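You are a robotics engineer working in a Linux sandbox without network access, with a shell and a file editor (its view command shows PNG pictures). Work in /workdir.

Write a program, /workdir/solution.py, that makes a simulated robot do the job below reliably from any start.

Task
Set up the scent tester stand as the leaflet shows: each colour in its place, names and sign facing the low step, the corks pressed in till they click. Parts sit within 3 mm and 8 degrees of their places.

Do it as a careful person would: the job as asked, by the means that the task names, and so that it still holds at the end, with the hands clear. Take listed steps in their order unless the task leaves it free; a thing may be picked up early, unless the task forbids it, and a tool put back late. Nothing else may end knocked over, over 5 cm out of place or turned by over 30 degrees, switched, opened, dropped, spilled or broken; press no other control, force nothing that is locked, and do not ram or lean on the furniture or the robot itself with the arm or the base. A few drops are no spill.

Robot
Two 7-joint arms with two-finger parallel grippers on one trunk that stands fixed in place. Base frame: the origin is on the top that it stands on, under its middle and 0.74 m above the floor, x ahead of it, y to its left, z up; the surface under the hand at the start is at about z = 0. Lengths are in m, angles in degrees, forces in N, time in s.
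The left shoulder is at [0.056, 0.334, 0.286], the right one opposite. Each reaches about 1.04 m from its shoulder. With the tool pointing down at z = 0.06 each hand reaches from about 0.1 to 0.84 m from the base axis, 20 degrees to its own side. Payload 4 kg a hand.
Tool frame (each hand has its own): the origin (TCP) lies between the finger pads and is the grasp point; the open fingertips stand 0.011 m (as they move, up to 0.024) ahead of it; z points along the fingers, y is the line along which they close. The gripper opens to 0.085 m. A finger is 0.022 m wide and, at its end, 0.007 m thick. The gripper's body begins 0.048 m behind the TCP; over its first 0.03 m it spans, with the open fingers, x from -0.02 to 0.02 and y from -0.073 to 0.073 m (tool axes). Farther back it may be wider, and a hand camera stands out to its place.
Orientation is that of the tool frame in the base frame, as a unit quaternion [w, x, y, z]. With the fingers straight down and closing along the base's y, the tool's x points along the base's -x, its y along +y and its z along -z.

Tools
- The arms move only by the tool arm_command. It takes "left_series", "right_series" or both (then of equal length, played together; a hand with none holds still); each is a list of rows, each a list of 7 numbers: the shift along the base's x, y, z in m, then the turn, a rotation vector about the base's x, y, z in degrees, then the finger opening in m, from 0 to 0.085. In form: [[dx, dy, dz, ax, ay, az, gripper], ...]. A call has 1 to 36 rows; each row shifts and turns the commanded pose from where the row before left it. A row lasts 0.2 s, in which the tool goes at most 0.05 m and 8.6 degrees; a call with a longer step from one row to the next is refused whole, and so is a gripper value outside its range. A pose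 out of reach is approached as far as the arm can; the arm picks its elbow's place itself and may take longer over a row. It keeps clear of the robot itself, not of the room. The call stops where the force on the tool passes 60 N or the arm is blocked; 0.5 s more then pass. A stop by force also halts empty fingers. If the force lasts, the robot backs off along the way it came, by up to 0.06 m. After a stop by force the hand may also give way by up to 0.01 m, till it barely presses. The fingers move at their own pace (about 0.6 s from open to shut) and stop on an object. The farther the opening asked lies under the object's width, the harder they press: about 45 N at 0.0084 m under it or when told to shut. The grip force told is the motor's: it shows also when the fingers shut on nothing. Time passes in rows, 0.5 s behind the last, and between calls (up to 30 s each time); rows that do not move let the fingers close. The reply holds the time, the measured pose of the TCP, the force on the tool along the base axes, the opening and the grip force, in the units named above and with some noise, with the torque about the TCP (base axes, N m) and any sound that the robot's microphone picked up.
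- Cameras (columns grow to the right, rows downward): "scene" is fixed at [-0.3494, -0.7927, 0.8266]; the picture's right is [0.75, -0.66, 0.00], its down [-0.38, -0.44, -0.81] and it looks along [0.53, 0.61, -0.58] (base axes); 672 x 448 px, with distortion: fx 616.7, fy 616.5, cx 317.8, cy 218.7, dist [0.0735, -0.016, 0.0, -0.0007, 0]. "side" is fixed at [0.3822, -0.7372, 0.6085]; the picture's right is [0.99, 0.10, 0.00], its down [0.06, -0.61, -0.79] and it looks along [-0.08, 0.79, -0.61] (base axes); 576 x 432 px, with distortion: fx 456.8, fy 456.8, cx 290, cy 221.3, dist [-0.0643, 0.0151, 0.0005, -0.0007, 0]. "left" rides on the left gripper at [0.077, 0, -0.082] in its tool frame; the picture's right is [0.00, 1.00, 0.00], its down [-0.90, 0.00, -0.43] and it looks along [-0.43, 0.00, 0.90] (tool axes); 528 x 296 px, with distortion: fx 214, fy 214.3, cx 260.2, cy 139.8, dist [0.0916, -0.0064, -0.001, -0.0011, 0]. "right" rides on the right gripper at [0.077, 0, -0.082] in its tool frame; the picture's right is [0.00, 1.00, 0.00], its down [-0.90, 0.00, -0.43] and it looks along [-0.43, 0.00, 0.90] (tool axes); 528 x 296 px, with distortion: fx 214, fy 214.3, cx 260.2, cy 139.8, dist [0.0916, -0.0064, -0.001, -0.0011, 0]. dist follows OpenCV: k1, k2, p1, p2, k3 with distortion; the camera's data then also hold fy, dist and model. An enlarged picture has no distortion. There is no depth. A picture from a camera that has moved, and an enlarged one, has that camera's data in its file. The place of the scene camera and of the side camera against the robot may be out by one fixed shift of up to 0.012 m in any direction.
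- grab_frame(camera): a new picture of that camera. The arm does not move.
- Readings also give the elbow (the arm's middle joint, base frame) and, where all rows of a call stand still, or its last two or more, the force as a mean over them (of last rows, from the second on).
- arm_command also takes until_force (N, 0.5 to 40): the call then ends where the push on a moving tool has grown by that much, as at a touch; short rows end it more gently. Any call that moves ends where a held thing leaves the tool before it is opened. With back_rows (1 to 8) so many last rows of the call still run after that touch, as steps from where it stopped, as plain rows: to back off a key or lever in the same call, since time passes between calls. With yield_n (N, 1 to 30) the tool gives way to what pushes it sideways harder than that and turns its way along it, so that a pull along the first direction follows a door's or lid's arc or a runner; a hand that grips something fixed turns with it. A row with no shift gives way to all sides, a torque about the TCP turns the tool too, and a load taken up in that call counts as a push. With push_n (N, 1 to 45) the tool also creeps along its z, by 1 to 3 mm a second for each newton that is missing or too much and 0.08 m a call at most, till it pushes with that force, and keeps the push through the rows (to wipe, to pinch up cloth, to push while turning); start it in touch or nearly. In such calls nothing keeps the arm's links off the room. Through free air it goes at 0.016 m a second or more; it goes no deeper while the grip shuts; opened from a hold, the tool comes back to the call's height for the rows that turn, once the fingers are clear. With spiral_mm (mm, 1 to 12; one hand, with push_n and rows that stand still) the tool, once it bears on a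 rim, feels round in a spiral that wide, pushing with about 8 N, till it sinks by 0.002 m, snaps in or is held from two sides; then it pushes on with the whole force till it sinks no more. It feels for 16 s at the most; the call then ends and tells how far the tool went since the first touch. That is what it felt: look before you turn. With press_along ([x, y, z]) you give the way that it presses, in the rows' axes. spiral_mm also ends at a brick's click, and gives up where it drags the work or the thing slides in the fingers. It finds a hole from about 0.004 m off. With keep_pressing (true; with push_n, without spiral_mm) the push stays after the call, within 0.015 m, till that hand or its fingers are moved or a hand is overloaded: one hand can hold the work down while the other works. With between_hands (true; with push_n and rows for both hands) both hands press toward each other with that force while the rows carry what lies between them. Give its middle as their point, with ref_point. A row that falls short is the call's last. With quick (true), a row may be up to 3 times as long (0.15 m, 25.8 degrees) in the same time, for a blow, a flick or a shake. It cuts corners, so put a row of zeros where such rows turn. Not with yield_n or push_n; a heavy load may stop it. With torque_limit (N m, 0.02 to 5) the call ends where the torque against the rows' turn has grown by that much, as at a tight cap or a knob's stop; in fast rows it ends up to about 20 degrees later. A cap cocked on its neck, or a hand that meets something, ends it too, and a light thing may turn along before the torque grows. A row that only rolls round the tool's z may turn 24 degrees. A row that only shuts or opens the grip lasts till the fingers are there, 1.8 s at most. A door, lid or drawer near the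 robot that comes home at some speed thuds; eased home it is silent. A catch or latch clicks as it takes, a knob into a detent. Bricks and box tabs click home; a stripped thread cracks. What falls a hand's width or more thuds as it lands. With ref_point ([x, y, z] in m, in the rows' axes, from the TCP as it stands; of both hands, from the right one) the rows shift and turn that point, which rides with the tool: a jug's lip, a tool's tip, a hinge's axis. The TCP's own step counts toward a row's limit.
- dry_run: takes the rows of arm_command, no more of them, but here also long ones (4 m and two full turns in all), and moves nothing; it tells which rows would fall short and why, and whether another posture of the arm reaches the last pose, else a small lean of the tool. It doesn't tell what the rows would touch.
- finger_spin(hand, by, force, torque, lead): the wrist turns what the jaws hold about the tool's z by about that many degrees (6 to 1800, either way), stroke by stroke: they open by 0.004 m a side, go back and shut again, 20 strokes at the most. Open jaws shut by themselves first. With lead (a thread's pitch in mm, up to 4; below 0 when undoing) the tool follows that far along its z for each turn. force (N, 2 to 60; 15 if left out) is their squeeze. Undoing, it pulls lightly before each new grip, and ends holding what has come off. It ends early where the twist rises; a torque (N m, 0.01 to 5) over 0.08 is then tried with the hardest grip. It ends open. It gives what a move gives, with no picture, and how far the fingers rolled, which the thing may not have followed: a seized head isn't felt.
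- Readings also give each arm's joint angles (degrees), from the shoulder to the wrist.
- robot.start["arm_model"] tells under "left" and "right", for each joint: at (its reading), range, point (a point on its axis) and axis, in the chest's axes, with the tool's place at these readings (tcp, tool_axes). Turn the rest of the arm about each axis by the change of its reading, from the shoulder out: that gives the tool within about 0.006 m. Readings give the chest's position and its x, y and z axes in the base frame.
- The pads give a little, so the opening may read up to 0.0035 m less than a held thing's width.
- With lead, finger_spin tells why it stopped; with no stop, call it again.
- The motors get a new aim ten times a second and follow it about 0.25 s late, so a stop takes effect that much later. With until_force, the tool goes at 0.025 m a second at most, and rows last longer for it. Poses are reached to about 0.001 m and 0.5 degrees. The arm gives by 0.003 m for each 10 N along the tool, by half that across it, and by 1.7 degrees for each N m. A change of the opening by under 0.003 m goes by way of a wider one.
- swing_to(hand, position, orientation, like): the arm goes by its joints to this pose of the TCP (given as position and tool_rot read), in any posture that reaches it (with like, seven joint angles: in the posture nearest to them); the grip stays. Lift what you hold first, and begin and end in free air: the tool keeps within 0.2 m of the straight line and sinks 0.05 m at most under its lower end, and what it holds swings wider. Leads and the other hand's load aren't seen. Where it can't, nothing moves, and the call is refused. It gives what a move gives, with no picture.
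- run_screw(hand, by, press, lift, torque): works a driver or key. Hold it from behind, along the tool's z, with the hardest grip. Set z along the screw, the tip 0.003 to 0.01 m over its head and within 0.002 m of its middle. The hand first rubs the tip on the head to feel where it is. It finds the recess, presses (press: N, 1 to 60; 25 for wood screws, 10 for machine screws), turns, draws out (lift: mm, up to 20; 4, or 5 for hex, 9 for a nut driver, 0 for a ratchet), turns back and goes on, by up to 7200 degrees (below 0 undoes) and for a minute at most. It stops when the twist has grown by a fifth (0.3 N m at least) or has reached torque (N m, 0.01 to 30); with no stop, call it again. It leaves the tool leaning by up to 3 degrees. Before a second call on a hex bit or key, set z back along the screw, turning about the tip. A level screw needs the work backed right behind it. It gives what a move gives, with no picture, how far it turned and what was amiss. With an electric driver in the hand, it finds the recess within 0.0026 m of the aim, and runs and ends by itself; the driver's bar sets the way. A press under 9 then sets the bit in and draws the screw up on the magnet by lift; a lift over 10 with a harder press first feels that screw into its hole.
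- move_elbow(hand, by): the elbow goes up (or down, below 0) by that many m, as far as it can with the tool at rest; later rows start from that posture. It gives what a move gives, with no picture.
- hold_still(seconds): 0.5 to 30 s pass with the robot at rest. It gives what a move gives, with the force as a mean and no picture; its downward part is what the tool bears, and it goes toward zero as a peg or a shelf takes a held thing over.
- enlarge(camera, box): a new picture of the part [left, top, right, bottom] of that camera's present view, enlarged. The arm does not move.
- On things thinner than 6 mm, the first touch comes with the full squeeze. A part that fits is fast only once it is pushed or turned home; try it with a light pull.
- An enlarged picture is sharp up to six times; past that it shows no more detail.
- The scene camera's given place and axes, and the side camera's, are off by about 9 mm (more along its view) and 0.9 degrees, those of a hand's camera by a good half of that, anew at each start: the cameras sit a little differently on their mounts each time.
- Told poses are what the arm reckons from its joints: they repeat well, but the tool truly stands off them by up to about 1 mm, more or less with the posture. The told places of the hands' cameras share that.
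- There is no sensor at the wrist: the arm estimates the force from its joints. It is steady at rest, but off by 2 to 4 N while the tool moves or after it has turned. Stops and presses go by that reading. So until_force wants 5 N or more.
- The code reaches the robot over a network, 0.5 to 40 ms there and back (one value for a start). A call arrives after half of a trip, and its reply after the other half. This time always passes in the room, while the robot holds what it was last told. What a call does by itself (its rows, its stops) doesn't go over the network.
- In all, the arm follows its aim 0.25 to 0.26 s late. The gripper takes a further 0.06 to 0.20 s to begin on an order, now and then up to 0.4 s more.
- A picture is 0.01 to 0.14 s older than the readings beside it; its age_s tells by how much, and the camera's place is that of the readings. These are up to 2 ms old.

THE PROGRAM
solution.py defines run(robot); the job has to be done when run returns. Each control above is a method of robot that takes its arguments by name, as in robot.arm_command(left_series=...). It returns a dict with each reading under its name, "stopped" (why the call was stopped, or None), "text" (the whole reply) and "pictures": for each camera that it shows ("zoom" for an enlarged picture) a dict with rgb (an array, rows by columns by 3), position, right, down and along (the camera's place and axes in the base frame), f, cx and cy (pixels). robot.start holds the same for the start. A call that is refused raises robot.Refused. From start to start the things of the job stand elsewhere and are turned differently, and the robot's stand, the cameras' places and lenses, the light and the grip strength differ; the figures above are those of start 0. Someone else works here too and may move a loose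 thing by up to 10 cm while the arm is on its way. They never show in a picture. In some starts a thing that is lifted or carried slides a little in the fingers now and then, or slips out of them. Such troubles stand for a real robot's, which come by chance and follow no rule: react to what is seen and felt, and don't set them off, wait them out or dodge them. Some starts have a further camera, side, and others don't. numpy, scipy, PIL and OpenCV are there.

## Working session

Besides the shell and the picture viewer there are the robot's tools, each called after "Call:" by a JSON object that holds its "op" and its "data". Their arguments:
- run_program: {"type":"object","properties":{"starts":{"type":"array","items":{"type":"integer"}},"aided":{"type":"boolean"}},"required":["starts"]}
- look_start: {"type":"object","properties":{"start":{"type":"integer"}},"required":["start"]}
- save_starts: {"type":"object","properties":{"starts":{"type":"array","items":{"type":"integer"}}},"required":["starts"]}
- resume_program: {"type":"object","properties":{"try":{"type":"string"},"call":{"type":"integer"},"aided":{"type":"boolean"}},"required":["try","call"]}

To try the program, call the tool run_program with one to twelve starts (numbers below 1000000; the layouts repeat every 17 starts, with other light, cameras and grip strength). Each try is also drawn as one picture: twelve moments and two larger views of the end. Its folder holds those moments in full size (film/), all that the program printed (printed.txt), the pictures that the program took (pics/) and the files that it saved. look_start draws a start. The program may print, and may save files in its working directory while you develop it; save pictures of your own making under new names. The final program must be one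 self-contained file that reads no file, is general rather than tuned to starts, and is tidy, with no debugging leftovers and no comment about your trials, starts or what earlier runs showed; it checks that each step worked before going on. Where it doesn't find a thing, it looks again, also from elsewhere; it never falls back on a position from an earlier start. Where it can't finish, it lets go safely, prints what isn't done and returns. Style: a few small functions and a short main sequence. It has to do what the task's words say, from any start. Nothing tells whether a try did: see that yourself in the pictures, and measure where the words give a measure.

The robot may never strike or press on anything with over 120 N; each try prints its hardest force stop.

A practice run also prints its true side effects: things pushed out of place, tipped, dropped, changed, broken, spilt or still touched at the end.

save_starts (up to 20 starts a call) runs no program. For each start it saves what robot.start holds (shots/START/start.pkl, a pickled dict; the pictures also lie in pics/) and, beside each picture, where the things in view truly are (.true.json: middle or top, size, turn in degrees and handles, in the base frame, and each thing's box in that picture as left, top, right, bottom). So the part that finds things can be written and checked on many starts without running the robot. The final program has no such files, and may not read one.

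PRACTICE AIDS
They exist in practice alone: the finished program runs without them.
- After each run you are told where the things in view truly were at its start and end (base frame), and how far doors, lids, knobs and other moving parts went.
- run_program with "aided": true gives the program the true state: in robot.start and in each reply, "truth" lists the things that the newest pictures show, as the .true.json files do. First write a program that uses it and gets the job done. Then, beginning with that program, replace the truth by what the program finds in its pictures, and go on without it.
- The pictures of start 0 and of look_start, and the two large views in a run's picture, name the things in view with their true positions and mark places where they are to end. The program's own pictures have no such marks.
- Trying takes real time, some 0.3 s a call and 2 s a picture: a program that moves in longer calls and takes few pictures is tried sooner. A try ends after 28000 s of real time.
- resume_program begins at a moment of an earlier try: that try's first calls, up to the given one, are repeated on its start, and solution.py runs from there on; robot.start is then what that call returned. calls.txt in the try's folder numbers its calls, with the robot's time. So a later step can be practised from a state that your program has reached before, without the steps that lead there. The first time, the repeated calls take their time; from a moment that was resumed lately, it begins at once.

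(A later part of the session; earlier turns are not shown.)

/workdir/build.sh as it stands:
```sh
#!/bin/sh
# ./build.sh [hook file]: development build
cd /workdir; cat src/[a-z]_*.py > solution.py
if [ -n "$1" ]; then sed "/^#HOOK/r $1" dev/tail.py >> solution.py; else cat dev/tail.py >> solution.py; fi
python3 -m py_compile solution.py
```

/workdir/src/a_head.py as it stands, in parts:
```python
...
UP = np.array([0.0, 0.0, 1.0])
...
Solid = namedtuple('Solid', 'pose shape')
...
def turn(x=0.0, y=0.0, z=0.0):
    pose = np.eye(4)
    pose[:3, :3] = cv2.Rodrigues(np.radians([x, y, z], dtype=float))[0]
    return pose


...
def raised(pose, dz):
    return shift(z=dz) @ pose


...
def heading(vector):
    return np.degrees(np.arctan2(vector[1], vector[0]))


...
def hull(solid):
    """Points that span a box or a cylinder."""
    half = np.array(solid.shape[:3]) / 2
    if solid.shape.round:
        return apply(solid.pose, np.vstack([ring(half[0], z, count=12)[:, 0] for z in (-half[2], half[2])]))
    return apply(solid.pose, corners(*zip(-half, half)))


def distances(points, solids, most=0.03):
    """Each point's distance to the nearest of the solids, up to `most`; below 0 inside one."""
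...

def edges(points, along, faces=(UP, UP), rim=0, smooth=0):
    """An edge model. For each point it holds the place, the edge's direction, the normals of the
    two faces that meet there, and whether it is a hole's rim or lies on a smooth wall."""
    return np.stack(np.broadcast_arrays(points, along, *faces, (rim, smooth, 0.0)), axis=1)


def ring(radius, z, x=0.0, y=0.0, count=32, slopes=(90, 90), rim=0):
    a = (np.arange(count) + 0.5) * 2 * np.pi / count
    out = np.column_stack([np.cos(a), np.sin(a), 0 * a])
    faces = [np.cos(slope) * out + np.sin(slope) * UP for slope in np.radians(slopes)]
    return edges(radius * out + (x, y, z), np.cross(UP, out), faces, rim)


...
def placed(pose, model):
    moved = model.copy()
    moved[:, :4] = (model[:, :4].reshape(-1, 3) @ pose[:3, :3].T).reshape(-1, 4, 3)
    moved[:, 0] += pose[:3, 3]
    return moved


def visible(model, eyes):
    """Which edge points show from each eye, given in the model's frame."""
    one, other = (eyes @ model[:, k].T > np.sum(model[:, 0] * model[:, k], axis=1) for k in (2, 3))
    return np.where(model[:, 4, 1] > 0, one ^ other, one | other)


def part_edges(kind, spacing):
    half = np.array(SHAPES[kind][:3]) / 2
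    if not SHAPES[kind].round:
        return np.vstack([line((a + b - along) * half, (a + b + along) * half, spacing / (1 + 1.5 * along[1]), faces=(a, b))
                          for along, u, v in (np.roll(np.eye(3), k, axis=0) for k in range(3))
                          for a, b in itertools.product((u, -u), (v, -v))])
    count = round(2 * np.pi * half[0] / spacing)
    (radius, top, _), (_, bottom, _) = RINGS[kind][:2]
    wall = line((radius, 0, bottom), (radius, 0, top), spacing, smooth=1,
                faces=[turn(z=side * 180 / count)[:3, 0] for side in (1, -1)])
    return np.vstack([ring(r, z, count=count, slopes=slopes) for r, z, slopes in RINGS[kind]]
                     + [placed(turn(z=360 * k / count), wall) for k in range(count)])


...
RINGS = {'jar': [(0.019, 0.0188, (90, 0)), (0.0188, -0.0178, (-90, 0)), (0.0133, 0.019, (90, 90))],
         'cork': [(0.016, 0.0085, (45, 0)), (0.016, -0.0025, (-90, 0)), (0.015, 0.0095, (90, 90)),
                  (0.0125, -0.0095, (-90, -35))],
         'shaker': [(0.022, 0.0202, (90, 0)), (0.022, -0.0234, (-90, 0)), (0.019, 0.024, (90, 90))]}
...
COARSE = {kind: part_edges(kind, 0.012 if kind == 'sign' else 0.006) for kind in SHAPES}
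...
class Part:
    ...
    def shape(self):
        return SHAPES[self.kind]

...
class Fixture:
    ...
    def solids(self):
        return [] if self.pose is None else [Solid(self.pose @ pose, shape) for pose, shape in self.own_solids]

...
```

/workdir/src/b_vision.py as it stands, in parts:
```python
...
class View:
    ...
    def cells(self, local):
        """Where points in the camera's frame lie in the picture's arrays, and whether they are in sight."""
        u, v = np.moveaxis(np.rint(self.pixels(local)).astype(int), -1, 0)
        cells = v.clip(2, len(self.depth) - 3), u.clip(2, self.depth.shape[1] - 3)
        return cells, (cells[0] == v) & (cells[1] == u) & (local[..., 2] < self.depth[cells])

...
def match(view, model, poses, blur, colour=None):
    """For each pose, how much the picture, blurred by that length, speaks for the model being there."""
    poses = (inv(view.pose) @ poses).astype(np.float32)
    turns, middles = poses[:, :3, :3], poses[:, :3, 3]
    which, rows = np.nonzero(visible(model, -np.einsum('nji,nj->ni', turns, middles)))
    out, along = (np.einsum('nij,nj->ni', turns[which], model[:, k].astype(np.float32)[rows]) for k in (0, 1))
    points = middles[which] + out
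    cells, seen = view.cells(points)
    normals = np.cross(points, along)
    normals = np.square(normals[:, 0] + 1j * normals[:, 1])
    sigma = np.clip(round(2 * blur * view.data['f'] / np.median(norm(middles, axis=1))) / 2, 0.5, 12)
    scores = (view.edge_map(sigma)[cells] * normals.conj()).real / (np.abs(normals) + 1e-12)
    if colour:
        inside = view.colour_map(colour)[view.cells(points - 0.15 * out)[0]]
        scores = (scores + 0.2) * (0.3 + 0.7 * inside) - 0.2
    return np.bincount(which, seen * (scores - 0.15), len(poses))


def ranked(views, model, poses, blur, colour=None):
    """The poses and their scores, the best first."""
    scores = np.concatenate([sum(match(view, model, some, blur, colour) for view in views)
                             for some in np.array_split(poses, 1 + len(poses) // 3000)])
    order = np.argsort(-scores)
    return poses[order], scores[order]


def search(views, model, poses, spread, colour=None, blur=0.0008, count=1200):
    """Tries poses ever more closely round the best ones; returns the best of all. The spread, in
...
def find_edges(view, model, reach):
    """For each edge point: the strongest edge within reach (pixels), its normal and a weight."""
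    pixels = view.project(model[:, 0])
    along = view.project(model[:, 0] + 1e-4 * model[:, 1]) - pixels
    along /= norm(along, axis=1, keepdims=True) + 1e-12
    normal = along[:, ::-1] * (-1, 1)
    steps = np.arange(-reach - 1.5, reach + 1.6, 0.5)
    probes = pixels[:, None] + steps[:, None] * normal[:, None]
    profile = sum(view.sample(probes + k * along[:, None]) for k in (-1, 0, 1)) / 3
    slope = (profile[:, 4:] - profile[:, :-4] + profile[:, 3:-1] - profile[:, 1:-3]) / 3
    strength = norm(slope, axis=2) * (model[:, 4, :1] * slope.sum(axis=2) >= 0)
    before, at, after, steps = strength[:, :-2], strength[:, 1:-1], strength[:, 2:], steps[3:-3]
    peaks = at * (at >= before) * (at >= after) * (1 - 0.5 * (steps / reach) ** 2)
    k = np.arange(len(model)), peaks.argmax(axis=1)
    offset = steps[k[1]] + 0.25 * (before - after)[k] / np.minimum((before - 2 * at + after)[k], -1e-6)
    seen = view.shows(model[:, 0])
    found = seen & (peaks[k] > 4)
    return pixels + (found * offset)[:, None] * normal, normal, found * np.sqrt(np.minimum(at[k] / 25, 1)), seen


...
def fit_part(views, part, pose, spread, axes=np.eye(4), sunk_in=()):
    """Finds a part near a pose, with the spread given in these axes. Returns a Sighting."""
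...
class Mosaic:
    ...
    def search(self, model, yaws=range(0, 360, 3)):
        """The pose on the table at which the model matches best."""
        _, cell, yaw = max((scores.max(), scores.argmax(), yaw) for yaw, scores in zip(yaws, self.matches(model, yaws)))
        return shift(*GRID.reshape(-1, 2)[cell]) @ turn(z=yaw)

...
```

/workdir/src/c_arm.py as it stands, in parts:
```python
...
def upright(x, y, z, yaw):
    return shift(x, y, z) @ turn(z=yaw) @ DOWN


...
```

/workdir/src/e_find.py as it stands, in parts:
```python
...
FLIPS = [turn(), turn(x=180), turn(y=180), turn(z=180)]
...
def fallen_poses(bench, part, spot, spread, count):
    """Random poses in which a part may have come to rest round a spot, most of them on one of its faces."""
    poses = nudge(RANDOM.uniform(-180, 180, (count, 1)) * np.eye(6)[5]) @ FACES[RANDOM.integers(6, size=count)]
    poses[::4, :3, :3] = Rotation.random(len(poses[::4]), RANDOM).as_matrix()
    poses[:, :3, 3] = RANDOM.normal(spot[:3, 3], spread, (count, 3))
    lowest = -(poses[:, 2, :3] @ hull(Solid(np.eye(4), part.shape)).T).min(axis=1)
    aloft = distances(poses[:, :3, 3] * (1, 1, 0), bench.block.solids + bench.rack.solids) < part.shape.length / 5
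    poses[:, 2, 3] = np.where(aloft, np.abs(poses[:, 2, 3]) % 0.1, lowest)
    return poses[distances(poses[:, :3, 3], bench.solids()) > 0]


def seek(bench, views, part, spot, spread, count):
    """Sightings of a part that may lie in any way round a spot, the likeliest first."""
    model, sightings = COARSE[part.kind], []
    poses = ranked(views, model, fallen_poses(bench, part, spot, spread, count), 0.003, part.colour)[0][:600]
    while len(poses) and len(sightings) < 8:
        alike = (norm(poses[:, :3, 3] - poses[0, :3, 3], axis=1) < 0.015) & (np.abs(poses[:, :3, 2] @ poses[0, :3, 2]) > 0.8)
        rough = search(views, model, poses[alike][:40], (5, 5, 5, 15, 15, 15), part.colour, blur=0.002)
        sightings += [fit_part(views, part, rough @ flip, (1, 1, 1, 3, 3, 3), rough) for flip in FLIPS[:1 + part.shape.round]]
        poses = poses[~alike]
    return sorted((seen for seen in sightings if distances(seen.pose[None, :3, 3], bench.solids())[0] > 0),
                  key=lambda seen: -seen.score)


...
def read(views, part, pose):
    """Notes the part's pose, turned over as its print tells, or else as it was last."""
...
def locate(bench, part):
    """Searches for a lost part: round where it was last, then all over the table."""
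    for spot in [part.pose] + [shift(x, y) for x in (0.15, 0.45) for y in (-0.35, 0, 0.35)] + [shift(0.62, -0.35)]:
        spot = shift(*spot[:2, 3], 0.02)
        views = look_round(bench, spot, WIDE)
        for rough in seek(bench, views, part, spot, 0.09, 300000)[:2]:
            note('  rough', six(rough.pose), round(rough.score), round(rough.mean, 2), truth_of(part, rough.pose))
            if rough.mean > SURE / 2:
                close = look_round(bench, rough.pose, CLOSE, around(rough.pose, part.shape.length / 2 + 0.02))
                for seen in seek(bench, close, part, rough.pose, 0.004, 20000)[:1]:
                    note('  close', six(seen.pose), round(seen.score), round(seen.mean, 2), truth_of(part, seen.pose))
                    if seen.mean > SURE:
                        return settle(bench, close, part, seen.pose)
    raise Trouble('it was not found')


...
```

View /tmp/a.png

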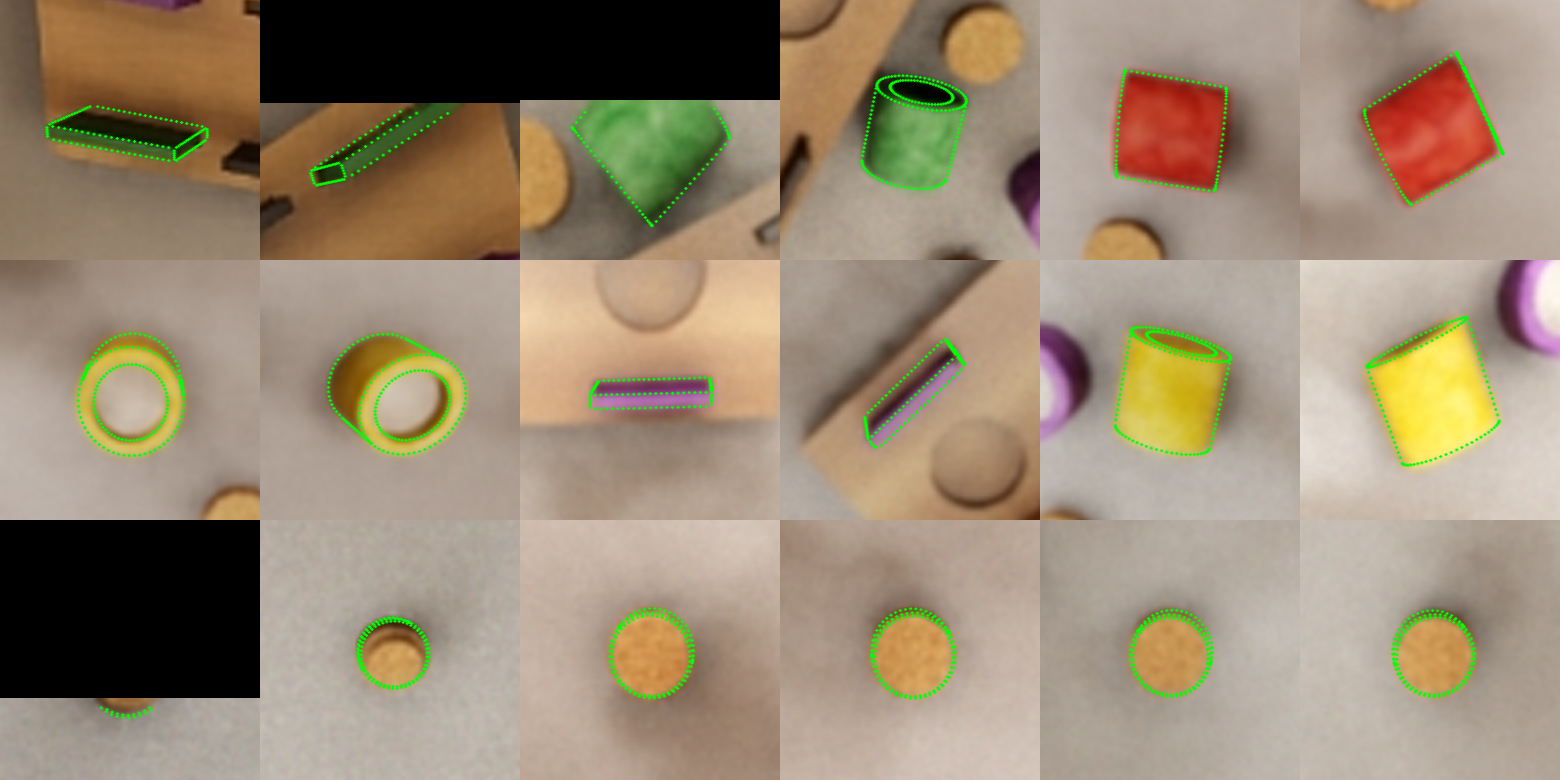

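```bash
cd /workdir && python3 - <<'E'
p='src/a_head.py'; s=open(p).read()
s=s.replace('''def edges(points, along, faces=(UP, UP), rim=0, smooth=0):
    """An edge model. For each point it holds the place, the edge's direction, the normals of the
    two faces that meet there, and whether it is a hole's rim or lies on a smooth wall."""
    return np.stack(np.broadcast_arrays(points, along, *faces, (rim, smooth, 0.0)), axis=1)


def ring(radius, z, x=0.0, y=0.0, count=32, slopes=(90, 90), rim=0):''','''def edges(points, along, faces=(UP, UP), rim=0, smooth=0, mouth=0):
    """An edge model. For each point it holds the place, the edge's direction, the normals of the two
    faces that meet there, and whether it lies on a dark hole's rim, a smooth wall or a jar's mouth."""
    return np.stack(np.broadcast_arrays(points, along, *faces, (rim, smooth, float(mouth))), axis=1)


def ring(radius, z, x=0.0, y=0.0, count=32, slopes=(90, 90), **options):''')
s=s.replace("np.cross(UP, out), faces, rim)","np.cross(UP, out), faces, **options)")
s=s.replace("[ring(r, z, count=count, slopes=slopes) for r, z, slopes in RINGS[kind]]","[ring(r, z, count=count, slopes=slopes, mouth=r < 0.75 * radius) for r, z, slopes in RINGS[kind]]")
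open(p,'w').write(s)
p='src/b_vision.py'; s=open(p).read()
s=s.replace("view.cells(points - 0.15 * out)[0]]","view.cells(points + (0.3 * model[rows, 4, 2:] - 0.15) * out)[0]]")
open(p,'w').write(s)
p='src/e_find.py'; s=open(p).read()
a=s.index("def seek"); b=s.index("def ink")
s=s[:a]+'''def levelled(pose):
    """The pose turned by the least that puts its steepest axis upright."""
    axis = pose[:3, np.abs(pose[2, :3]).argmax()]
    level = pose.copy()
    level[:3, :3] = Rotation.align_vectors(UP, axis * np.sign(axis[2]))[0].as_matrix() @ pose[:3, :3]
    return level


def fit_at_rest(bench, views, part, rough):
    """Fits a part near a rough pose, both askew and level; the level fit wins if it is nearly as good."""
    askew = fit_part(views, part, rough, (1, 1, 1, 3, 3, 3), rough)
    pose = levelled(askew.pose @ turn(z=heading(askew.pose[2]) * part.shape.round))
    lowest = hull(Solid(pose, part.shape))[:, 2].min()
    level = fit_part(views, part, pose, (1, 1, 1, 0, 0, 2)) if lowest > 0.004 else fit_part(
        views, part, raised(pose, -lowest), (1, 1, 0, 0, 0, 2))
    sunk = hull(Solid(askew.pose, part.shape))[:, 2].min() < -0.003
    return level if sunk or level.score > 0.9 * askew.score else askew._replace(score=0.9 * askew.score)


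def seek(bench, views, part, spot, spread, count):
    """Sightings of a part that may lie in any way round a spot, the likeliest first."""
    model, sightings = COARSE[part.kind], []
    poses = ranked(views, model, fallen_poses(bench, part, spot, spread, count), 0.003, part.colour)[0][:600]
    while len(poses) and len(sightings) < 10:
        alike = (norm(poses[:, :3, 3] - poses[0, :3, 3], axis=1) < 0.015) & (np.abs(poses[:, :3, 2] @ poses[0, :3, 2]) > 0.8)
        rough = search(views, model, poses[alike][:40], (5, 5, 5, 15, 15, 15), part.colour, blur=0.002)
        sightings += [fit_at_rest(bench, views, part, rough @ flip) for flip in FLIPS[:1 + part.shape.round]]
        poses = poses[~alike]
    return sorted((seen for seen in sightings if distances(seen.pose[None, :3, 3], bench.solids())[0] > 0),
                  key=lambda seen: -seen.score)


'''+s[b:]
s=s.replace("fit_at_rest(bench, ","fit_at_rest(")
open(p,'w').write(s)
E
timeout 560 python3 /tmp/t3.py | awk '/start/{n=0} {if(n++<5)print}'; ./build.sh
```

```text
012_start3 107 98 == plaque green
  truth [0.308, 0.336, 0.023] -101.0 0 12.7 s
     [308.2 337.5  22.8] tilt 180 72 0.34 0.76
     [308.2 337.6  22.6] tilt 0 71 0.33 0.73
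     [307.5 336.1  33.8] tilt 0 37 0.18 0.75
012_start3 289 274 == jar green
  truth [0.344, -0.093, 0.019] 107.0 90 15.9 s
     [344.9 -91.5  18.4] tilt 90 128 0.53 0.9
     [345.8 -91.2  18.4] tilt 90 113 0.62 0.95
     [339.7 -90.3  23. ] tilt 158 81 0.51 0.76
012_start4 191 182 == jar red
  truth [0.238, -0.103, 0.019] -150.0 90 18.3 s
     [ 237.5 -102.    19.3] tilt 92 141 0.64 0.93
     [ 238.4 -103.6   18.4] tilt 90 139 0.51 0.89
     [ 240.5 -102.5   18.4] tilt 90 120 0.39 0.6
012_start4 280 272 == jar yellow
  truth [0.097, -0.194, 0.019] 93.0 0 17.6 s
     [  97.4 -193.6   19. ] tilt 0 274 0.76 0.96
     [  97.4 -193.7   19. ] tilt 0 273 0.76 0.96
     [  97.4 -193.6   19. ] tilt 0 272 0.75 0.95
012_start15 176 163 == plaque purple
  truth [0.214, 0.258, 0.029] 178.0 0 12.9 s
     [214.6 258.8  29.4] tilt 5 87 0.42 0.92
     [214.6 258.8  29.6] tilt 175 86 0.41 0.91
     [214.7 257.8  29.4] tilt 0 84 0.36 0.85
012_start15 302 291 == jar yellow
  truth [0.225, -0.156, 0.019] -68.0 90 18.4 s
     [ 226.  -156.2   18.4] tilt 90 163 0.53 0.86
     [ 226.  -156.2   18.4] tilt 90 161 0.53 0.87
     [ 225.  -156.3   18.4] tilt 90 153 0.5 0.84
012_start15 534 520 == cork purple
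  truth [0.369, 0.212, 0.053] 8.0 0 15.4 s
     [ 503.5 -162.2    9.5] tilt 180 100 0.66 0.91
     [ 503.5 -162.2    9.5] tilt 180 99 0.66 0.91
     [ 502.1 -159.4    9.5] tilt 0 94 0.56 0.81
012_start2 399 391 == cork yellow
  truth [0.298, 0.169, 0.077] -47.0 0 14.9 s
     [ 358.6 -105.3    9.5] tilt 0 148 0.56 0.89
     [ 358.6 -105.3    9.5] tilt 0 147 0.56 0.89
     [ 358.6 -105.3    9.5] tilt 0 146 0.55 0.88
012_start4 387 378 == cork red
  truth [0.483, -0.378, 0.01] -13.0 0 15.0 s
     [ 422.8 -233.9    9.5] tilt 0 206 0.78 0.95
     [ 422.8 -233.9    9.5] tilt 0 206 0.78 0.95
     [ 422.8 -233.9    9.5] tilt 0 206 0.78 0.95
```

```bash
cd /workdir && grep -n "4, \|, 4\]\|:4\]" src/*.py | grep -i "model\|moved" ; python3 - <<'E'
p='src/a_head.py'; s=open(p).read()
s=s.replace('''def edges(points, along, faces=(UP, UP), rim=0, smooth=0, mouth=0):
    """An edge model. For each point it holds the place, the edge's direction, the normals of the two
    faces that meet there, and whether it lies on a dark hole's rim, a smooth wall or a jar's mouth."""
    return np.stack(np.broadcast_arrays(points, along, *faces, (rim, smooth, float(mouth))), axis=1)
''','''def edges(points, along, faces=(UP, UP), rim=0, smooth=0, inward=-0.15):
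    """An edge model. For each point it holds the place, the edge's direction, the normals of the two faces
    that meet there, a step into the part's colour, and whether it lies on a hole's rim or a smooth wall."""
    return np.stack(np.broadcast_arrays(points, along, *faces, points * inward, (rim, smooth, 0.0)), axis=1)
''')
s=s.replace("[ring(r, z, count=count, slopes=slopes, mouth=r < 0.75 * radius) for r, z, slopes in RINGS[kind]]",
"[ring(r, z, count=count, slopes=slopes, inward=-0.15 if r > 0.75 * radius else (0.2, 0.2, -0.03))\n                      for r, z, slopes in RINGS[kind]]")
s=s.replace("moved[:, :4] = (model[:, :4].reshape(-1, 3) @ pose[:3, :3].T).reshape(-1, 4, 3)","moved[:, :5] = (model[:, :5].reshape(-1, 3) @ pose[:3, :3].T).reshape(-1, 5, 3)")
s=s.replace("model[:, 4, 1] > 0","model[:, 5, 1] > 0")
s=s.replace("[ring(half[0], z, count=12)[:, 0] for","[ring(1.035 * half[0], z, count=12)[:, 0] for")
open(p,'w').write(s)
p='src/b_vision.py'; s=open(p).read()
s=s.replace("out, along = (np.einsum('nij,nj->ni', turns[which], model[:, k].astype(np.float32)[rows]) for k in (0, 1))","out, along, inward = (np.einsum('nij,nj->ni', turns[which], model[:, k].astype(np.float32)[rows]) for k in (0, 1, 4))")
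s=s.replace("view.cells(points + (0.3 * model[rows, 4, 2:] - 0.15) * out)[0]]","view.cells(points + inward)[0]]")
s=s.replace("model[:, 4, :1] * slope","model[:, 5, :1] * slope")
open(p,'w').write(s)
E
timeout 560 python3 /tmp/t3.py | awk '/start/{n=0} {if(n++<5)print}' | grep -A4 jar; ./build.sh
```

```text
src/a_head.py:131:    moved[:, :4] = (model[:, :4].reshape(-1, 3) @ pose[:3, :3].T).reshape(-1, 4, 3)
src/a_head.py:139:    return np.where(model[:, 4, 1] > 0, one ^ other, one | other)
src/b_vision.py:114:        inside = view.colour_map(colour)[view.cells(points + (0.3 * model[rows, 4, 2:] - 0.15) * out)[0]]
src/b_vision.py:147:    strength = norm(slope, axis=2) * (model[:, 4, :1] * slope.sum(axis=2) >= 0)
src/b_vision.py:174:def fit_pose(views, model, pose, spread, reaches=(4, 2, 2)):
src/b_vision.py:195:    score = ranked(views, model, frame[None], 0.0004, part.colour)[1][0]
012_start3 289 274 == jar green
  truth [0.344, -0.093, 0.019] 107.0 90 18.4 s
     [344.9 -91.4  19. ] tilt 90 138 0.57 0.87
     [345.9 -91.   19. ] tilt 90 114 0.62 0.95
     [344.4 -92.6  29.7] tilt 90 112 0.34 0.61
012_start4 191 182 == jar red
  truth [0.238, -0.103, 0.019] -150.0 90 21.0 s
     [ 237.9 -102.9   20.2] tilt 88 201 0.61 0.92
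     [ 238.4 -105.3    5.8] tilt 90 147 0.48 0.55
     [ 237.5 -102.    19.2] tilt 92 139 0.63 0.91
012_start4 280 272 == jar yellow
  truth [0.097, -0.194, 0.019] 93.0 0 20.8 s
     [  97.4 -193.6   19. ] tilt 0 286 0.79 0.96
     [  97.4 -193.6   19. ] tilt 0 285 0.79 0.96
     [  97.4 -193.6   19. ] tilt 0 285 0.79 0.96
--
012_start15 302 291 == jar yellow
  truth [0.225, -0.156, 0.019] -68.0 90 20.3 s
     [ 223.7 -156.8   19. ] tilt 90 191 0.52 0.75
     [ 224.9 -156.4   18.3] tilt 90 181 0.59 0.85
     [ 224.9 -156.3   19. ] tilt 90 181 0.59 0.85
```

```bash
cd /workdir && python3 - <<'E'
p='src/e_find.py'; s=open(p).read()
a=s.index("def fit_at_rest"); b=s.index("def ink")
s=s[:a]+'''def lowest(part, pose):
    return hull(Solid(pose, part.shape))[:, 2].min()


def fit_at_rest(views, part, rough):
    """Fits a part near a rough pose: once level, and once askew, which counts for a little less."""
    askew = fit_part(views, part, rough, (1, 1, 1, 3, 3, 3), rough)
    pose = levelled(askew.pose @ turn(z=heading(askew.pose[2]) * part.shape.round))
    aloft = lowest(part, pose) > 0.004
    level = fit_part(views, part, pose if aloft else raised(pose, -lowest(part, pose)), (1, 1, aloft, 0, 0, 2))
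    return level, askew._replace(score=0.9 * askew.score)


def seek(bench, views, part, spot, spread, count):
    """Sightings of a part that may lie in any way round a spot, the likeliest first."""
    model, sightings = COARSE[part.kind], []
    poses = ranked(views, model, fallen_poses(bench, part, spot, spread, count), 0.003, part.colour)[0][:600]
    while len(poses) and len(sightings) < 16:
        alike = (norm(poses[:, :3, 3] - poses[0, :3, 3], axis=1) < 0.015) & (np.abs(poses[:, :3, 2] @ poses[0, :3, 2]) > 0.8)
        rough = search(views, model, poses[alike][:40], (5, 5, 5, 15, 15, 15), part.colour, blur=0.002)
        for flip in FLIPS[:1 + part.shape.round]:
            sightings += fit_at_rest(views, part, rough @ flip)
        poses = poses[~alike]
    return sorted((seen for seen in sightings if lowest(part, seen.pose) > -0.003
                   and distances(seen.pose[None, :3, 3], bench.solids())[0] > 0), key=lambda seen: -seen.score)


'''+s[b:]
s=s.replace("""    lowest = -(poses[:, 2, :3] @ hull(Solid(np.eye(4), part.shape)).T).min(axis=1)
""","""    on_table = -(poses[:, 2, :3] @ hull(Solid(np.eye(4), part.shape)).T).min(axis=1)
""").replace("% 0.1, lowest)","% 0.1, on_table)")
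s=s.replace("seek(bench, views, part, spot, 0.09, 300000)[:2]","seek(bench, views, part, spot, 0.09, 300000)[:1]")
open(p,'w').write(s)
E
./build.sh; wc -l src/*.py
```

```text
  258 src/a_head.py
  270 src/b_vision.py
  182 src/c_arm.py
  197 src/d_bench.py
  252 src/e_find.py
  192 src/f_job.py
 1351 total
```

Call:
{"op": "run_program", "data": {"starts": [4,6,8,15], "aided": true}}

```text
start 4: the program ran to its end; ended at 929 s after 528 calls; force stops 0; side effects: none; picture: runs/013_start4/film.png
truly, at the start (base frame, m): stepped tester block middle [0.382, 0.095, 0.023], turned -174.0 degrees; red scent tester middle [0.212, -0.065, 0.019], turned -123.0 degrees; red name plaque middle [0.342, 0.302, 0.023], turned -85.0 degrees; blue scent tester middle [0.592, -0.282, 0.019], turned 87.0 degrees; blue name plaque middle [0.391, 0.366, 0.023], turned -85.0 degrees; green scent tester middle [0.285, -0.269, 0.019], turned 56.0 degrees; green name plaque middle [0.331, 0.421, 0.023], turned -85.0 degrees; yellow scent tester middle [0.1, -0.19, 0.019], turned 97.0 degrees; yellow name plaque middle [0.397, 0.307, 0.023], turned -85.0 degrees; black scent tester middle [0.145, 0.006, 0.019], turned 16.0 degrees; black name plaque middle [0.336, 0.361, 0.023], turned -85.0 degrees; purple scent tester middle [0.433, -0.133, 0.019], turned -110.0 degrees; purple name plaque middle [0.386, 0.426, 0.023], turned -85.0 degrees; tester sign middle [0.446, 0.372, 0.051], turned -85.0 degrees; steel shaker middle [0.229, 0.323, 0.024], turned -165.0 degrees; tester cork middle [0.483, -0.378, 0.01], turned -13.0 degrees
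truly, at the end (base frame, m): stepped tester block middle [0.382, 0.095, 0.023], turned -174.0 degrees; red scent tester middle [0.479, 0.062, 0.055], turned -31.0 degrees; red name plaque middle [0.475, 0.102, 0.053], turned -174.0 degrees; blue scent tester middle [0.417, 0.056, 0.055], turned 154.0 degrees; blue name plaque middle [0.414, 0.095, 0.053], turned -174.0 degrees; green scent tester middle [0.356, 0.049, 0.055], turned 77.0 degrees; green name plaque middle [0.352, 0.088, 0.053], turned -174.0 degrees; yellow scent tester middle [0.294, 0.042, 0.055], turned 87.0 degrees; yellow name plaque middle [0.29, 0.082, 0.053], turned -174.0 degrees; black scent tester middle [0.455, 0.144, 0.031], turned 127.0 degrees; black name plaque middle [0.451, 0.184, 0.029], turned -174.0 degrees; purple scent tester middle [0.3, 0.128, 0.031], turned -89.0 degrees; purple name plaque middle [0.296, 0.167, 0.029], turned -174.0 degrees; tester sign middle [0.39, 0.014, 0.081], turned -174.0 degrees; steel shaker middle [0.377, 0.142, 0.036], turned -174.0 degrees; tester cork middle [0.3, 0.128, 0.053], turned 54.0 degrees

start 6: the program ran to its end; ended at 1329 s after 648 calls; force stops 0; side effects: none; picture: runs/013_start6/film.png
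truly, at the start (base frame, m): stepped tester block middle [0.213, 0.026, 0.023], turned -91.0 degrees; red scent tester middle [0.155, -0.165, 0.019], turned 169.0 degrees; red name plaque middle [0.204, 0.227, 0.023], turned -82.0 degrees; blue scent tester middle [0.304, -0.288, 0.019], turned 10.0 degrees; blue name plaque middle [0.25, 0.294, 0.023], turned -82.0 degrees; green scent tester middle [0.189, -0.249, 0.019], turned -74.0 degrees; green name plaque middle [0.186, 0.346, 0.023], turned -82.0 degrees; yellow scent tester middle [0.153, -0.33, 0.019], turned -90.0 degrees; yellow name plaque middle [0.258, 0.235, 0.023], turned -82.0 degrees; black scent tester middle [0.01, -0.248, 0.019], turned 69.0 degrees; black name plaque middle [0.195, 0.286, 0.023], turned -82.0 degrees; purple scent tester middle [0.37, -0.428, 0.019], turned 15.0 degrees; purple name plaque middle [0.241, 0.354, 0.023], turned -82.0 degrees; tester sign middle [0.304, 0.302, 0.051], turned -82.0 degrees; steel shaker middle [0.064, 0.229, 0.024], turned 67.0 degrees; tester cork middle [0.367, 0.103, 0.01], turned -77.0 degrees
truly, at the end (base frame, m): stepped tester block middle [0.21, 0.026, 0.023], turned -92.0 degrees; red scent tester middle [0.257, 0.118, 0.055], turned 152.0 degrees; red name plaque middle [0.216, 0.119, 0.053], turned -92.0 degrees; blue scent tester middle [0.254, 0.056, 0.055], turned 22.0 degrees; blue name plaque middle [0.214, 0.056, 0.053], turned -92.0 degrees; green scent tester middle [0.252, -0.006, 0.055], turned -29.0 degrees; green name plaque middle [0.212, -0.004, 0.053], turned -92.0 degrees; yellow scent tester middle [0.25, -0.068, 0.055], turned -92.0 degrees; yellow name plaque middle [0.21, -0.067, 0.053], turned -92.0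 degrees; black scent tester middle [0.172, 0.106, 0.031], turned -68.0 degrees; black name plaque middle [0.132, 0.107, 0.029], turned -92.0 degrees; purple scent tester middle [0.167, -0.05, 0.031], turned 43.0 degrees; purple name plaque middle [0.126, -0.049, 0.029], turned -91.0 degrees; tester sign middle [0.291, 0.025, 0.086], turned -92.0 degrees; steel shaker middle [0.163, 0.028, 0.036], turned 110.0 degrees; tester cork middle [0.257, 0.118, 0.077], turned -64.0 degrees

start 8: the program ran to its end; ended at 1205 s after 611 calls; force stops 0; side effects: none; picture: runs/013_start8/film.png
truly, at the start (base frame, m): stepped tester block middle [0.213, 0.078, 0.023], turned 1.0 degrees; red scent tester middle [0.205, -0.113, 0.019], turned -47.0 degrees; red name plaque middle [0.328, 0.233, 0.023], turned -80.0 degrees; blue scent tester middle [0.268, -0.411, 0.019], turned -152.0 degrees; blue name plaque middle [0.372, 0.301, 0.023], turned -80.0 degrees; green scent tester middle [0.35, -0.295, 0.019], turned 89.0 degrees; green name plaque middle [0.308, 0.351, 0.023], turned -80.0 degrees; yellow scent tester middle [0.402, -0.108, 0.019], turned 16.0 degrees; yellow name plaque middle [0.382, 0.242, 0.023], turned -80.0 degrees; black scent tester middle [0.257, -0.278, 0.019], turned 16.0 degrees; black name plaque middle [0.318, 0.292, 0.023], turned -80.0 degrees; purple scent tester middle [0.392, -0.029, 0.019], turned 1.0 degrees; purple name plaque middle [0.362, 0.36, 0.023], turned -80.0 degrees; tester sign middle [0.426, 0.31, 0.051], turned -80.0 degrees; steel shaker middle [0.156, 0.312, 0.024], turned -127.0 degrees; tester cork middle [0.394, 0.158, 0.01], turned -139.0 degrees
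truly, at the end (base frame, m): stepped tester block middle [0.213, 0.078, 0.023], turned 1.0 degrees; red scent tester middle [0.119, 0.12, 0.055], turned -16.0 degrees; red name plaque middle [0.119, 0.08, 0.053], turned 1.0 degrees; blue scent tester middle [0.181, 0.121, 0.055], turned -91.0 degrees; blue name plaque middle [0.182, 0.081, 0.053], turned 1.0 degrees; green scent tester middle [0.243, 0.122, 0.055], turned -151.0 degrees; green name plaque middle [0.244, 0.082, 0.053], turned 1.0 degrees; yellow scent tester middle [0.304, 0.123, 0.055], turned 47.0 degrees; yellow name plaque middle [0.306, 0.083, 0.053], turned 1.0 degrees; black scent tester middle [0.135, 0.036, 0.031], turned -28.0 degrees; black name plaque middle [0.136, -0.004, 0.029], turned 1.0 degrees; purple scent tester middle [0.292, 0.039, 0.031], turned 2.0 degrees; purple name plaque middle [0.292, -0.001, 0.029], turned 1.0 degrees; tester sign middle [0.211, 0.159, 0.081], turned 1.0 degrees; steel shaker middle [0.214, 0.031, 0.036], turned -171.0 degrees; tester cork middle [0.119, 0.12, 0.077], turned -108.0 degrees

start 15: the program ran to its end; ended at 917 s after 525 calls; force stops 0; side effects: none; picture: runs/013_start15/film.png
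truly, at the start (base frame, m): stepped tester block middle [0.289, 0.174, 0.023], turned 178.0 degrees; red scent tester middle [0.187, -0.076, 0.019], turned 128.0 degrees; red name plaque middle [0.283, 0.376, 0.023], turned -102.0 degrees; blue scent tester middle [0.222, -0.341, 0.019], turned 173.0 degrees; blue name plaque middle [0.349, 0.424, 0.023], turned -102.0 degrees; green scent tester middle [0.383, -0.117, 0.019], turned -17.0 degrees; green name plaque middle [0.307, 0.494, 0.023], turned -102.0 degrees; yellow scent tester middle [0.144, -0.221, 0.019], turned -24.0 degrees; yellow name plaque middle [0.336, 0.365, 0.023], turned -102.0 degrees; black scent tester middle [0.501, -0.131, 0.019], turned 56.0 degrees; black name plaque middle [0.295, 0.435, 0.023], turned -102.0 degrees; purple scent tester middle [0.253, -0.201, 0.019], turned -169.0 degrees; purple name plaque middle [0.361, 0.482, 0.023], turned -102.0 degrees; tester sign middle [0.403, 0.412, 0.051], turned -102.0 degrees; steel shaker middle [0.183, 0.433, 0.024], turned -8.0 degrees; tester cork middle [0.273, 0.008, 0.01], turned 10.0 degrees
truly, at the end (base frame, m): stepped tester block middle [0.289, 0.174, 0.023], turned 178.0 degrees; red scent tester middle [0.38, 0.128, 0.055], turned 126.0 degrees; red name plaque middle [0.381, 0.167, 0.053], turned 178.0 degrees; blue scent tester middle [0.318, 0.13, 0.055], turned -144.0 degrees; blue name plaque middle [0.32, 0.169, 0.053], turned 178.0 degrees; green scent tester middle [0.255, 0.132, 0.055], turned -4.0 degrees; green name plaque middle [0.258, 0.172, 0.053], turned 178.0 degrees; yellow scent tester middle [0.194, 0.135, 0.055], turned -26.0 degrees; yellow name plaque middle [0.196, 0.175, 0.053], turned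 178.0 degrees; black scent tester middle [0.368, 0.212, 0.031], turned 38.0 degrees; black name plaque middle [0.37, 0.252, 0.029], turned 178.0 degrees; purple scent tester middle [0.212, 0.218, 0.031], turned -126.0 degrees; purple name plaque middle [0.214, 0.258, 0.029], turned 178.0 degrees; tester sign middle [0.286, 0.093, 0.081], turned 178.0 degrees; steel shaker middle [0.291, 0.221, 0.036], turned -27.0 degrees; tester cork middle [0.318, 0.13, 0.077], turned 7.0 degrees
```

```bash
cd /workdir; cat runs/013_start*/printed.txt; cat > ev.sh <<'E'
#!/bin/sh
# the unusual events of runs
for d in "$@"; do echo "--- $d"; cat runs/$d/printed.txt; awk '/==/{h=$3" "$4; if(odd)print "      ."; odd=0} /MOVED|TROUBLE|spiral \[|press|travel|REFUSED|heard|STOP|Error|!!|rough|DROP|fixture/{odd=1} odd&&!/==/{print h": "$0}' runs/$d/log.txt | sed "s/; the commanded pose.*measured one//; s/stopped \(in row [0-9]* \)*([a-z]* hand): //; s/scent tester/jar/; s/name plaque/plq/; s/  */ /g" | cut -c1-${W:-190}; done
E
./ev.sh 013_start4 013_start6 013_start8 013_start15
```

```text
--- 013_start4
plaque blue: 88 MOVED tester sign [0.446, 0.372, 0.051] -85.0 0 -> [0.443, 0.371, 0.051] -85.0 4
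plaque blue: 93 refit block [ 0.15 -0.08 0.11] 0.99
plaque blue: 95 stop 0.6 []
plaque blue: 99 confirm [-0.26 0.24 -0.01 -0.06 0. -0.04] 0.72 | T [-0.8 0.1 -0. ] tilt 0/0 yaw -174/-174.0
 .
plaque yellow: 128 MOVED tester sign [0.443, 0.371, 0.051] -85.0 4 -> [0.447, 0.372, 0.051] -85.0 1
plaque yellow: 134 refit block [-0.06 -0.11 0.02] 0.93
plaque yellow: 136 stop 3.1 []
plaque yellow: 140 confirm [-0.52 0.95 0. 0.4 0. 0.27] 0.78 | T [ 0.2 -0.7 0. ] tilt 0/0 yaw -174/-174.0
 .
sign None: 453 TROUBLE the force on the tool changed by as much as was asked; the commanded pose now lies on the row's line, as far along as the tool got ([0.448, 0.372, 0.051], -85.0, 3)
sign None: 454 MOVED tester sign [0.448, 0.372, 0.051] -85.0 3 -> [0.451, 0.372, 0.051] -85.0 7
sign None: 468 rough [ 449.61 372.19 51.21 128.85 -116.92 -8.12] 851 0.64 | T [-1.4 0.2 0.2] tilt 172/7 yaw -84/-85.0
sign None: 481 close [450.35 372.4 51.06 -5.42 5.05 -84.26] 854 0.64 | T [-0.7 0.4 0.1] tilt 7/7 yaw -84/-85.0
sign None: 481 inks [20.9, 1.4, 1.1, 4.3]
sign None: 481 settled [450.35 372.4 51.06 -5.42 5.05 -84.26] | T [-0.7 0.4 0.1] tilt 7/7 yaw -84/-85.0
sign None: 481 plan left 6.5 grip [ 0. 0. 34.09 180. 0. 0. ] w 0.005 tilt 7 goal seat
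sign None: 485 refit rack [ 0.8 0.42 -0.01] 0.93
sign None: 487 confirm [-1.11 -0.5 -0.06 0. 0. -0.03] 0.83 | T [-0.8 0.7 0.1] tilt 7/7 yaw -84/-85.0
sign None: 496 refit block [-0.37 -1.12 0.14] 0.76
sign None: 498 stop 0.6 []
sign None: 502 confirm [ 0.29 -0.27 -0.01 -0.72 -0. -0.2 ] 0.82 | T [ 0.5 1.4 -0. ] tilt 1/0 yaw -174/-174.0
 .
--- 013_start6
plaque purple: 192 rough [ 293.5 24.19 53.54 -128.47 -126.08 -0. ] 149 0.3 | T [-0.5 -0.8 0.5] tilt 180/0 yaw 89/-91.0
plaque purple: 205 close [ 293.63 24.22 53.53 -125.87 128.67 0. ] 231 0.46 | T [-0.4 -0.8 0.5] tilt 180/0 yaw -91/-91.0
plaque purple: 205 inks [39.8, 4.7, 20.3, 7.0]
plaque purple: 205 settled [293.63 24.22 53.53 -0. 0. -91.26] | T [-0.4 -0.8 0.5] tilt 0/0 yaw -91/-91.0
plaque purple: 205 plan left 6.4 grip [ 2.72 0. 24.85 179.01 -0. -18.82] w 0.005 tilt 12 goal seat
plaque purple: 212 refit block [-1.26 0.38 -0.1 ] 0.89
plaque purple: 214 confirm [ 0.28 0.23 0. 0. 0. -0.56] 0.72 | T [0.3 0.1 0.5] tilt 0/0 yaw -92/-91.0
plaque purple: 223 refit block [ 0.5 -0.08 0.21] 0.94
plaque purple: 225 stop 9.8 []
plaque purple: 226 MOVED stepped tester block [0.213, 0.026, 0.023] -91.0 0 -> [0.21, 0.026, 0.023] -92.0 0
plaque purple: 226 #226 arm_com l {'push_n': 10, 'spiral_mm': 4, 'press_along': [0, 0, -1]} t=458.2 p=[0.1252, -0.0518, 0.0543] F=[8.7, -0.8, 6.7] w=0.0053 g=34.8 {'the left tool went since 
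plaque purple: 226 spiral [-5. 2.7 0.4] []
plaque purple: 232 confirm [-1.84 -3.91 -0. -0.31 0. -0.63] 0.72 | T [ 0.3 -0.9 -0. ] tilt 0/0 yaw -92/-91.0
plaque purple: 232 plan left 6.6 grip [ 2.72 0. 24.85 179.01 -0. -18.82] w 0.005 tilt 12 goal seat
plaque purple: 236 refit block [ 0.44 -2.67 -1.1 ] 0.8
plaque purple: 238 confirm [ 0.15 -1.31 -0.01 -0. -0.01 1.67] -0.01 | T [-5.1 0.3 -0. ] tilt 0/0 yaw -91/-91.0
plaque purple: 254 rough [126.71 -50.21 28.97 0. 0. 87.86] 156 0.31 | T [ 0.7 -1.2 -0. ] tilt 0/0 yaw 88/-91.0
plaque purple: 269 close [ 126.75 -50.03 29.41 -125.39 129.14 -0. ] 221 0.44 | T [ 0.7 -1. 0.4] tilt 180/0 yaw -92/-91.0
plaque purple: 269 inks [21.4, 3.8, 4.0, 9.3]
plaque purple: 269 settled [126.75 -50.03 29.41 -0. 0. -91.69] | T [ 0.7 -1. 0.4] tilt 0/0 yaw -92/-91.0
 .
jar green: 312 MOVED green jar [0.189, -0.249, 0.019] -74.0 0 -> [0.228, -0.294, 0.019] -74.0 0
jar green: 314 confirm [-3.79 -2.51 0. 0. 0. 0. ] -0.26 | T [-43.8 41.5 0. ] tilt 0/0
jar green: 332 rough [ 227.51 -294.36 19. -0. 0. -163.22] 516 0.71 | T [-0.5 -0.4 0. ] tilt 0/0
jar green: 346 close [ 227.37 -294.11 19. 0. -0. -167.28] 572 0.79 | T [-0.6 -0.1 -0. ] tilt 0/0
jar green: 346 settled [ 227.37 -294.11 19. -0. 0. 13.66] | T [-0.6 -0.1 -0. ] tilt 0/0
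jar green: 346 plan left 2.1 grip [ 0. 0. 19.7 180. 0. 0. ] w 0.038 tilt 0 goal seat
jar green: 354 confirm [ 0.65 0.18 0. 0. -0. -0. ] 0.77 | T [-0. 0.2 -0. ] tilt 0/0
jar green: 362 refit block [-0.35 -0.02 -0.1 ] 0.9
jar green: 364 in hand [ 0.18 0.24 0.8 -0. -0.15 -0. ] 0.55 | T [ 0.1 -0.2 -0. ] tilt 0/0
jar green: 366 stop -0.3 []
jar green: 370 confirm [-0.2 0.56 0. -0. -0. 0. ] 0.76 | T [ 0.5 0.1 -0. ] tilt 0/0
 .
jar black: 391 travel room 0.0078 0.0139 3
jar black: 395 confirm [ 0.53 -0.37 0. 0. 0. 0. ] 0.62 | T [ 0.5 -0.4 0. ] tilt 0/0
jar black: 399 travel room 0.0028 -0.0011 2
jar black: 403 refit block [ 0.01 0.05 -0. ] 0.73
jar black: 405 in hand [-0.81 0.23 0.84 -0. -0.99 -0. ] 0.5 | T [-0. -0.1 -0.8] tilt 1/0
jar black: 407 stop -0.8 []
jar black: 411 confirm [ 1. 0.23 0. 0. -0. 0. ] 0.66 | T [ 1.1 -0.9 -0. ] tilt 0/0
 .
sign None: 573 TROUBLE the force on the tool changed by as much as was asked; the commanded pose now lies on the row's line, as far along as the tool got ([0.306, 0.302, 0.051], -82.0, 4)
sign None: 588 rough [309.06 302.86 51.18 -5.37 4.85 -81.49] 758 0.61 | T [ 1.1 -0.1 0.2] tilt 7/7 yaw -82/-82.0
sign None: 601 close [ 308.85 302.73 51.16 132.23 -114.09 -6.93] 813 0.62 | T [ 0.8 -0.3 0.2] tilt 173/7 yaw -82/-82.0
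sign None: 601 inks [19.9, 2.7, 5.0, 2.7]
sign None: 601 settled [308.85 302.73 51.16 -5.68 4.95 -81.47] | T [ 0.8 -0.3 0.2] tilt 7/7 yaw -82/-82.0
sign None: 601 plan right 3.5 grip [ -0. -0. 34.09 0. 180. 0. ] w 0.005 tilt 7 goal seat
sign None: 610 refit rack [ 0.1 -0.24 -0.3 ] 0.91
sign None: 612 confirm [ 0.35 -0.55 -0.07 0. 0.01 -0.09] 0.69 | T [ 0.2 -1.1 0.2] tilt 7/7 yaw -82/-82.0
sign None: 620 refit block [-0.51 -0.1 -0.02] 0.88
sign None: 622 stop 5.8 []
sign None: 626 confirm [-1.49 0.31 -0. -0.27 -0. -0.07] 0.81 | T [ 0.3 -0.4 -5. ] tilt 0/4 yaw -92/-92.0
 .
--- 013_start8
cork green: 373 TROUBLE the fingers are empty ([0.119, 0.12, 0.077], -108.0, 0)
cork green: 391 rough [350.28 -92.78 9.5 -0. -0. 91.92] 415 0.78 
cork green: 404 close [350.65 -92.73 9.5 0. 0. 142.89] 335 0.61 
cork green: 404 settled [350.65 -92.73 9.5 -0. -0. -86.46] 
cork green: 404 plan right 2.0 grip [ 0. 0. 25.82 180. 0. 0. ] w 0.032 tilt 0 goal seat
cork green: 408 confirm [-0.51 0.27 0. 0. -0. -0. ] 0.76 
cork green: 416 refit block [0.04 0.52 0.09] 0.81
cork green: 418 in hand [ 0.01 0.1 -0.46 -0. 0.03 -0. ] 0.67 
cork green: 420 stop 0.2 ['snap']
cork green: 424 confirm [-0.54 -0.02 0. -0. -0. 0. ] 0.7 
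 .
cork black: 453 #453 swing_t r t=816.1 p=[0.3457, -0.0953, 0.1162] F=[2.0, 2.1, -4.4] w=0.0 g=30.1 STOP the held thing left the tool 
cork black: 453 TROUBLE the fingers are empty ([0.119, 0.12, 0.077], -108.0, 0)
cork black: 468 rough [ 411.98 -224.15 9.5 0. 0. -25.65] 389 0.73 
cork black: 481 close [ 412.08 -223.76 9.5 0. 0. 32.15] 351 0.64 
cork black: 481 settled [ 412.08 -223.76 9.5 -0. 0. -144.48] 
cork black: 481 plan right 2.1 grip [ 0. 0. 25.82 180. 0. 0. ] w 0.032 tilt 0 goal seat
cork black: 485 confirm [-0.22 0.38 0. -0. -0. 0. ] 0.73 
cork black: 494 refit block [ 0.57 -0.27 -0.08] 0.81
cork black: 496 in hand [ 0.18 0.12 -0.47 -0. 0.08 0. ] 0.57 
cork black: 498 stop 0.2 ['snap']
cork black: 502 confirm [-0.33 0.13 0. 0. -0. 0. ] 0.67 
 .
sign None: 534 TROUBLE the force on the tool changed by as much as was asked; the commanded pose now lies on the row's line, as far along as the tool got ([0.43, 0.311, 0.051], -80.0, 7)
sign None: 549 rough [431.13 310.34 51.3 5.25 6.37 99.53] 790 0.64 | T [ 1.1 -0.7 0.3] tilt 7/7 yaw 100/-80.0
sign None: 562 close [ 431.25 310.51 51.2 133.28 -112.48 -6.96] 871 0.66 | T [ 1.3 -0.5 0.2] tilt 173/7 yaw -80/-80.0
sign None: 562 inks [29.6, 2.8, 2.5, 9.2]
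sign None: 562 settled [431.25 310.51 51.2 -5.93 4.96 -80.21] | T [ 1.3 -0.5 0.2] tilt 7/7 yaw -80/-80.0
sign None: 562 plan left 5.6 grip [ -0. -0. 34.09 0. 180. 0. ] w 0.005 tilt 7 goal seat
sign None: 566 refit rack [-0.84 0.17 -0.16] 0.98
sign None: 568 confirm [ 0.8 -0.3 -0.04 0. -0. 0.03] 0.82 | T [ 1.1 -0.6 0.2] tilt 7/7 yaw -80/-80.0
sign None: 577 refit block [-0.05 -1.21 0.17] 0.72
sign None: 579 stop 0.9 []
sign None: 583 confirm [-0.53 -0.08 0. 0.13 -0. -0.13] 0.84 | T [ 0.1 -1.2 0. ] tilt 0/0 yaw 1/1.0
 .
shaker None: 597 MOVED steel shaker [0.409, 0.01, 0.117] -164.0 7 -> [0.331, -0.301, 0.115] 161.0 12
shaker None: 601 refit block [-0.67 0.95 -0.13] 0.91
shaker None: 603 in hand [-0.97 0.22 0.43 -0. -0.21 0. ] 0.56 | T [-0.5 0. -0.3] tilt 0/0
shaker None: 605 stop 0.1 []
shaker None: 609 confirm [ 0.48 0.08 0. -0. 0. -0. ] 0.7 | T [-0.4 -0.5 -0. ] tilt 0/0
--- 013_start15
sign None: 465 rough [405.21 412.07 51.02 6.39 5.05 78.04] 775 0.62 | T [-0.8 0.1 0. ] tilt 8/7 yaw 78/-102.0
sign None: 478 close [ 405.55 412.25 51.44 110.64 -135.74 -8.63] 794 0.65 | T [-0.5 0.2 0.4] tilt 173/7 yaw -102/-102.0
sign None: 478 inks [22.5, 1.9, 4.9, 2.0]
sign None: 478 settled [ 405.55 412.25 51.44 -5.34 6.45 -101.48] | T [-0.5 0.2 0.4] tilt 7/7 yaw -102/-102.0
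sign None: 478 plan left 1.9 grip [ -0. -0. 34.09 0. 180. 0. ] w 0.005 tilt 7 goal seat
sign None: 482 refit rack [ 0.37 0.47 -0.08] 0.98
sign None: 484 confirm [ 0.16 -0.17 -0.02 0. -0.01 0.1 ] 0.79 | T [-0.3 -0.4 0.4] tilt 7/7 yaw -102/-102.0
sign None: 493 refit block [ 0.79 -0.71 0.23] 0.69
sign None: 495 stop 3.5 []
sign None: 499 confirm [-0.5 0.73 0. 0.55 -0. 0.21] 0.81 | T [-0.7 -0.1 0. ] tilt 1/0 yaw 178/178.0
 .
```

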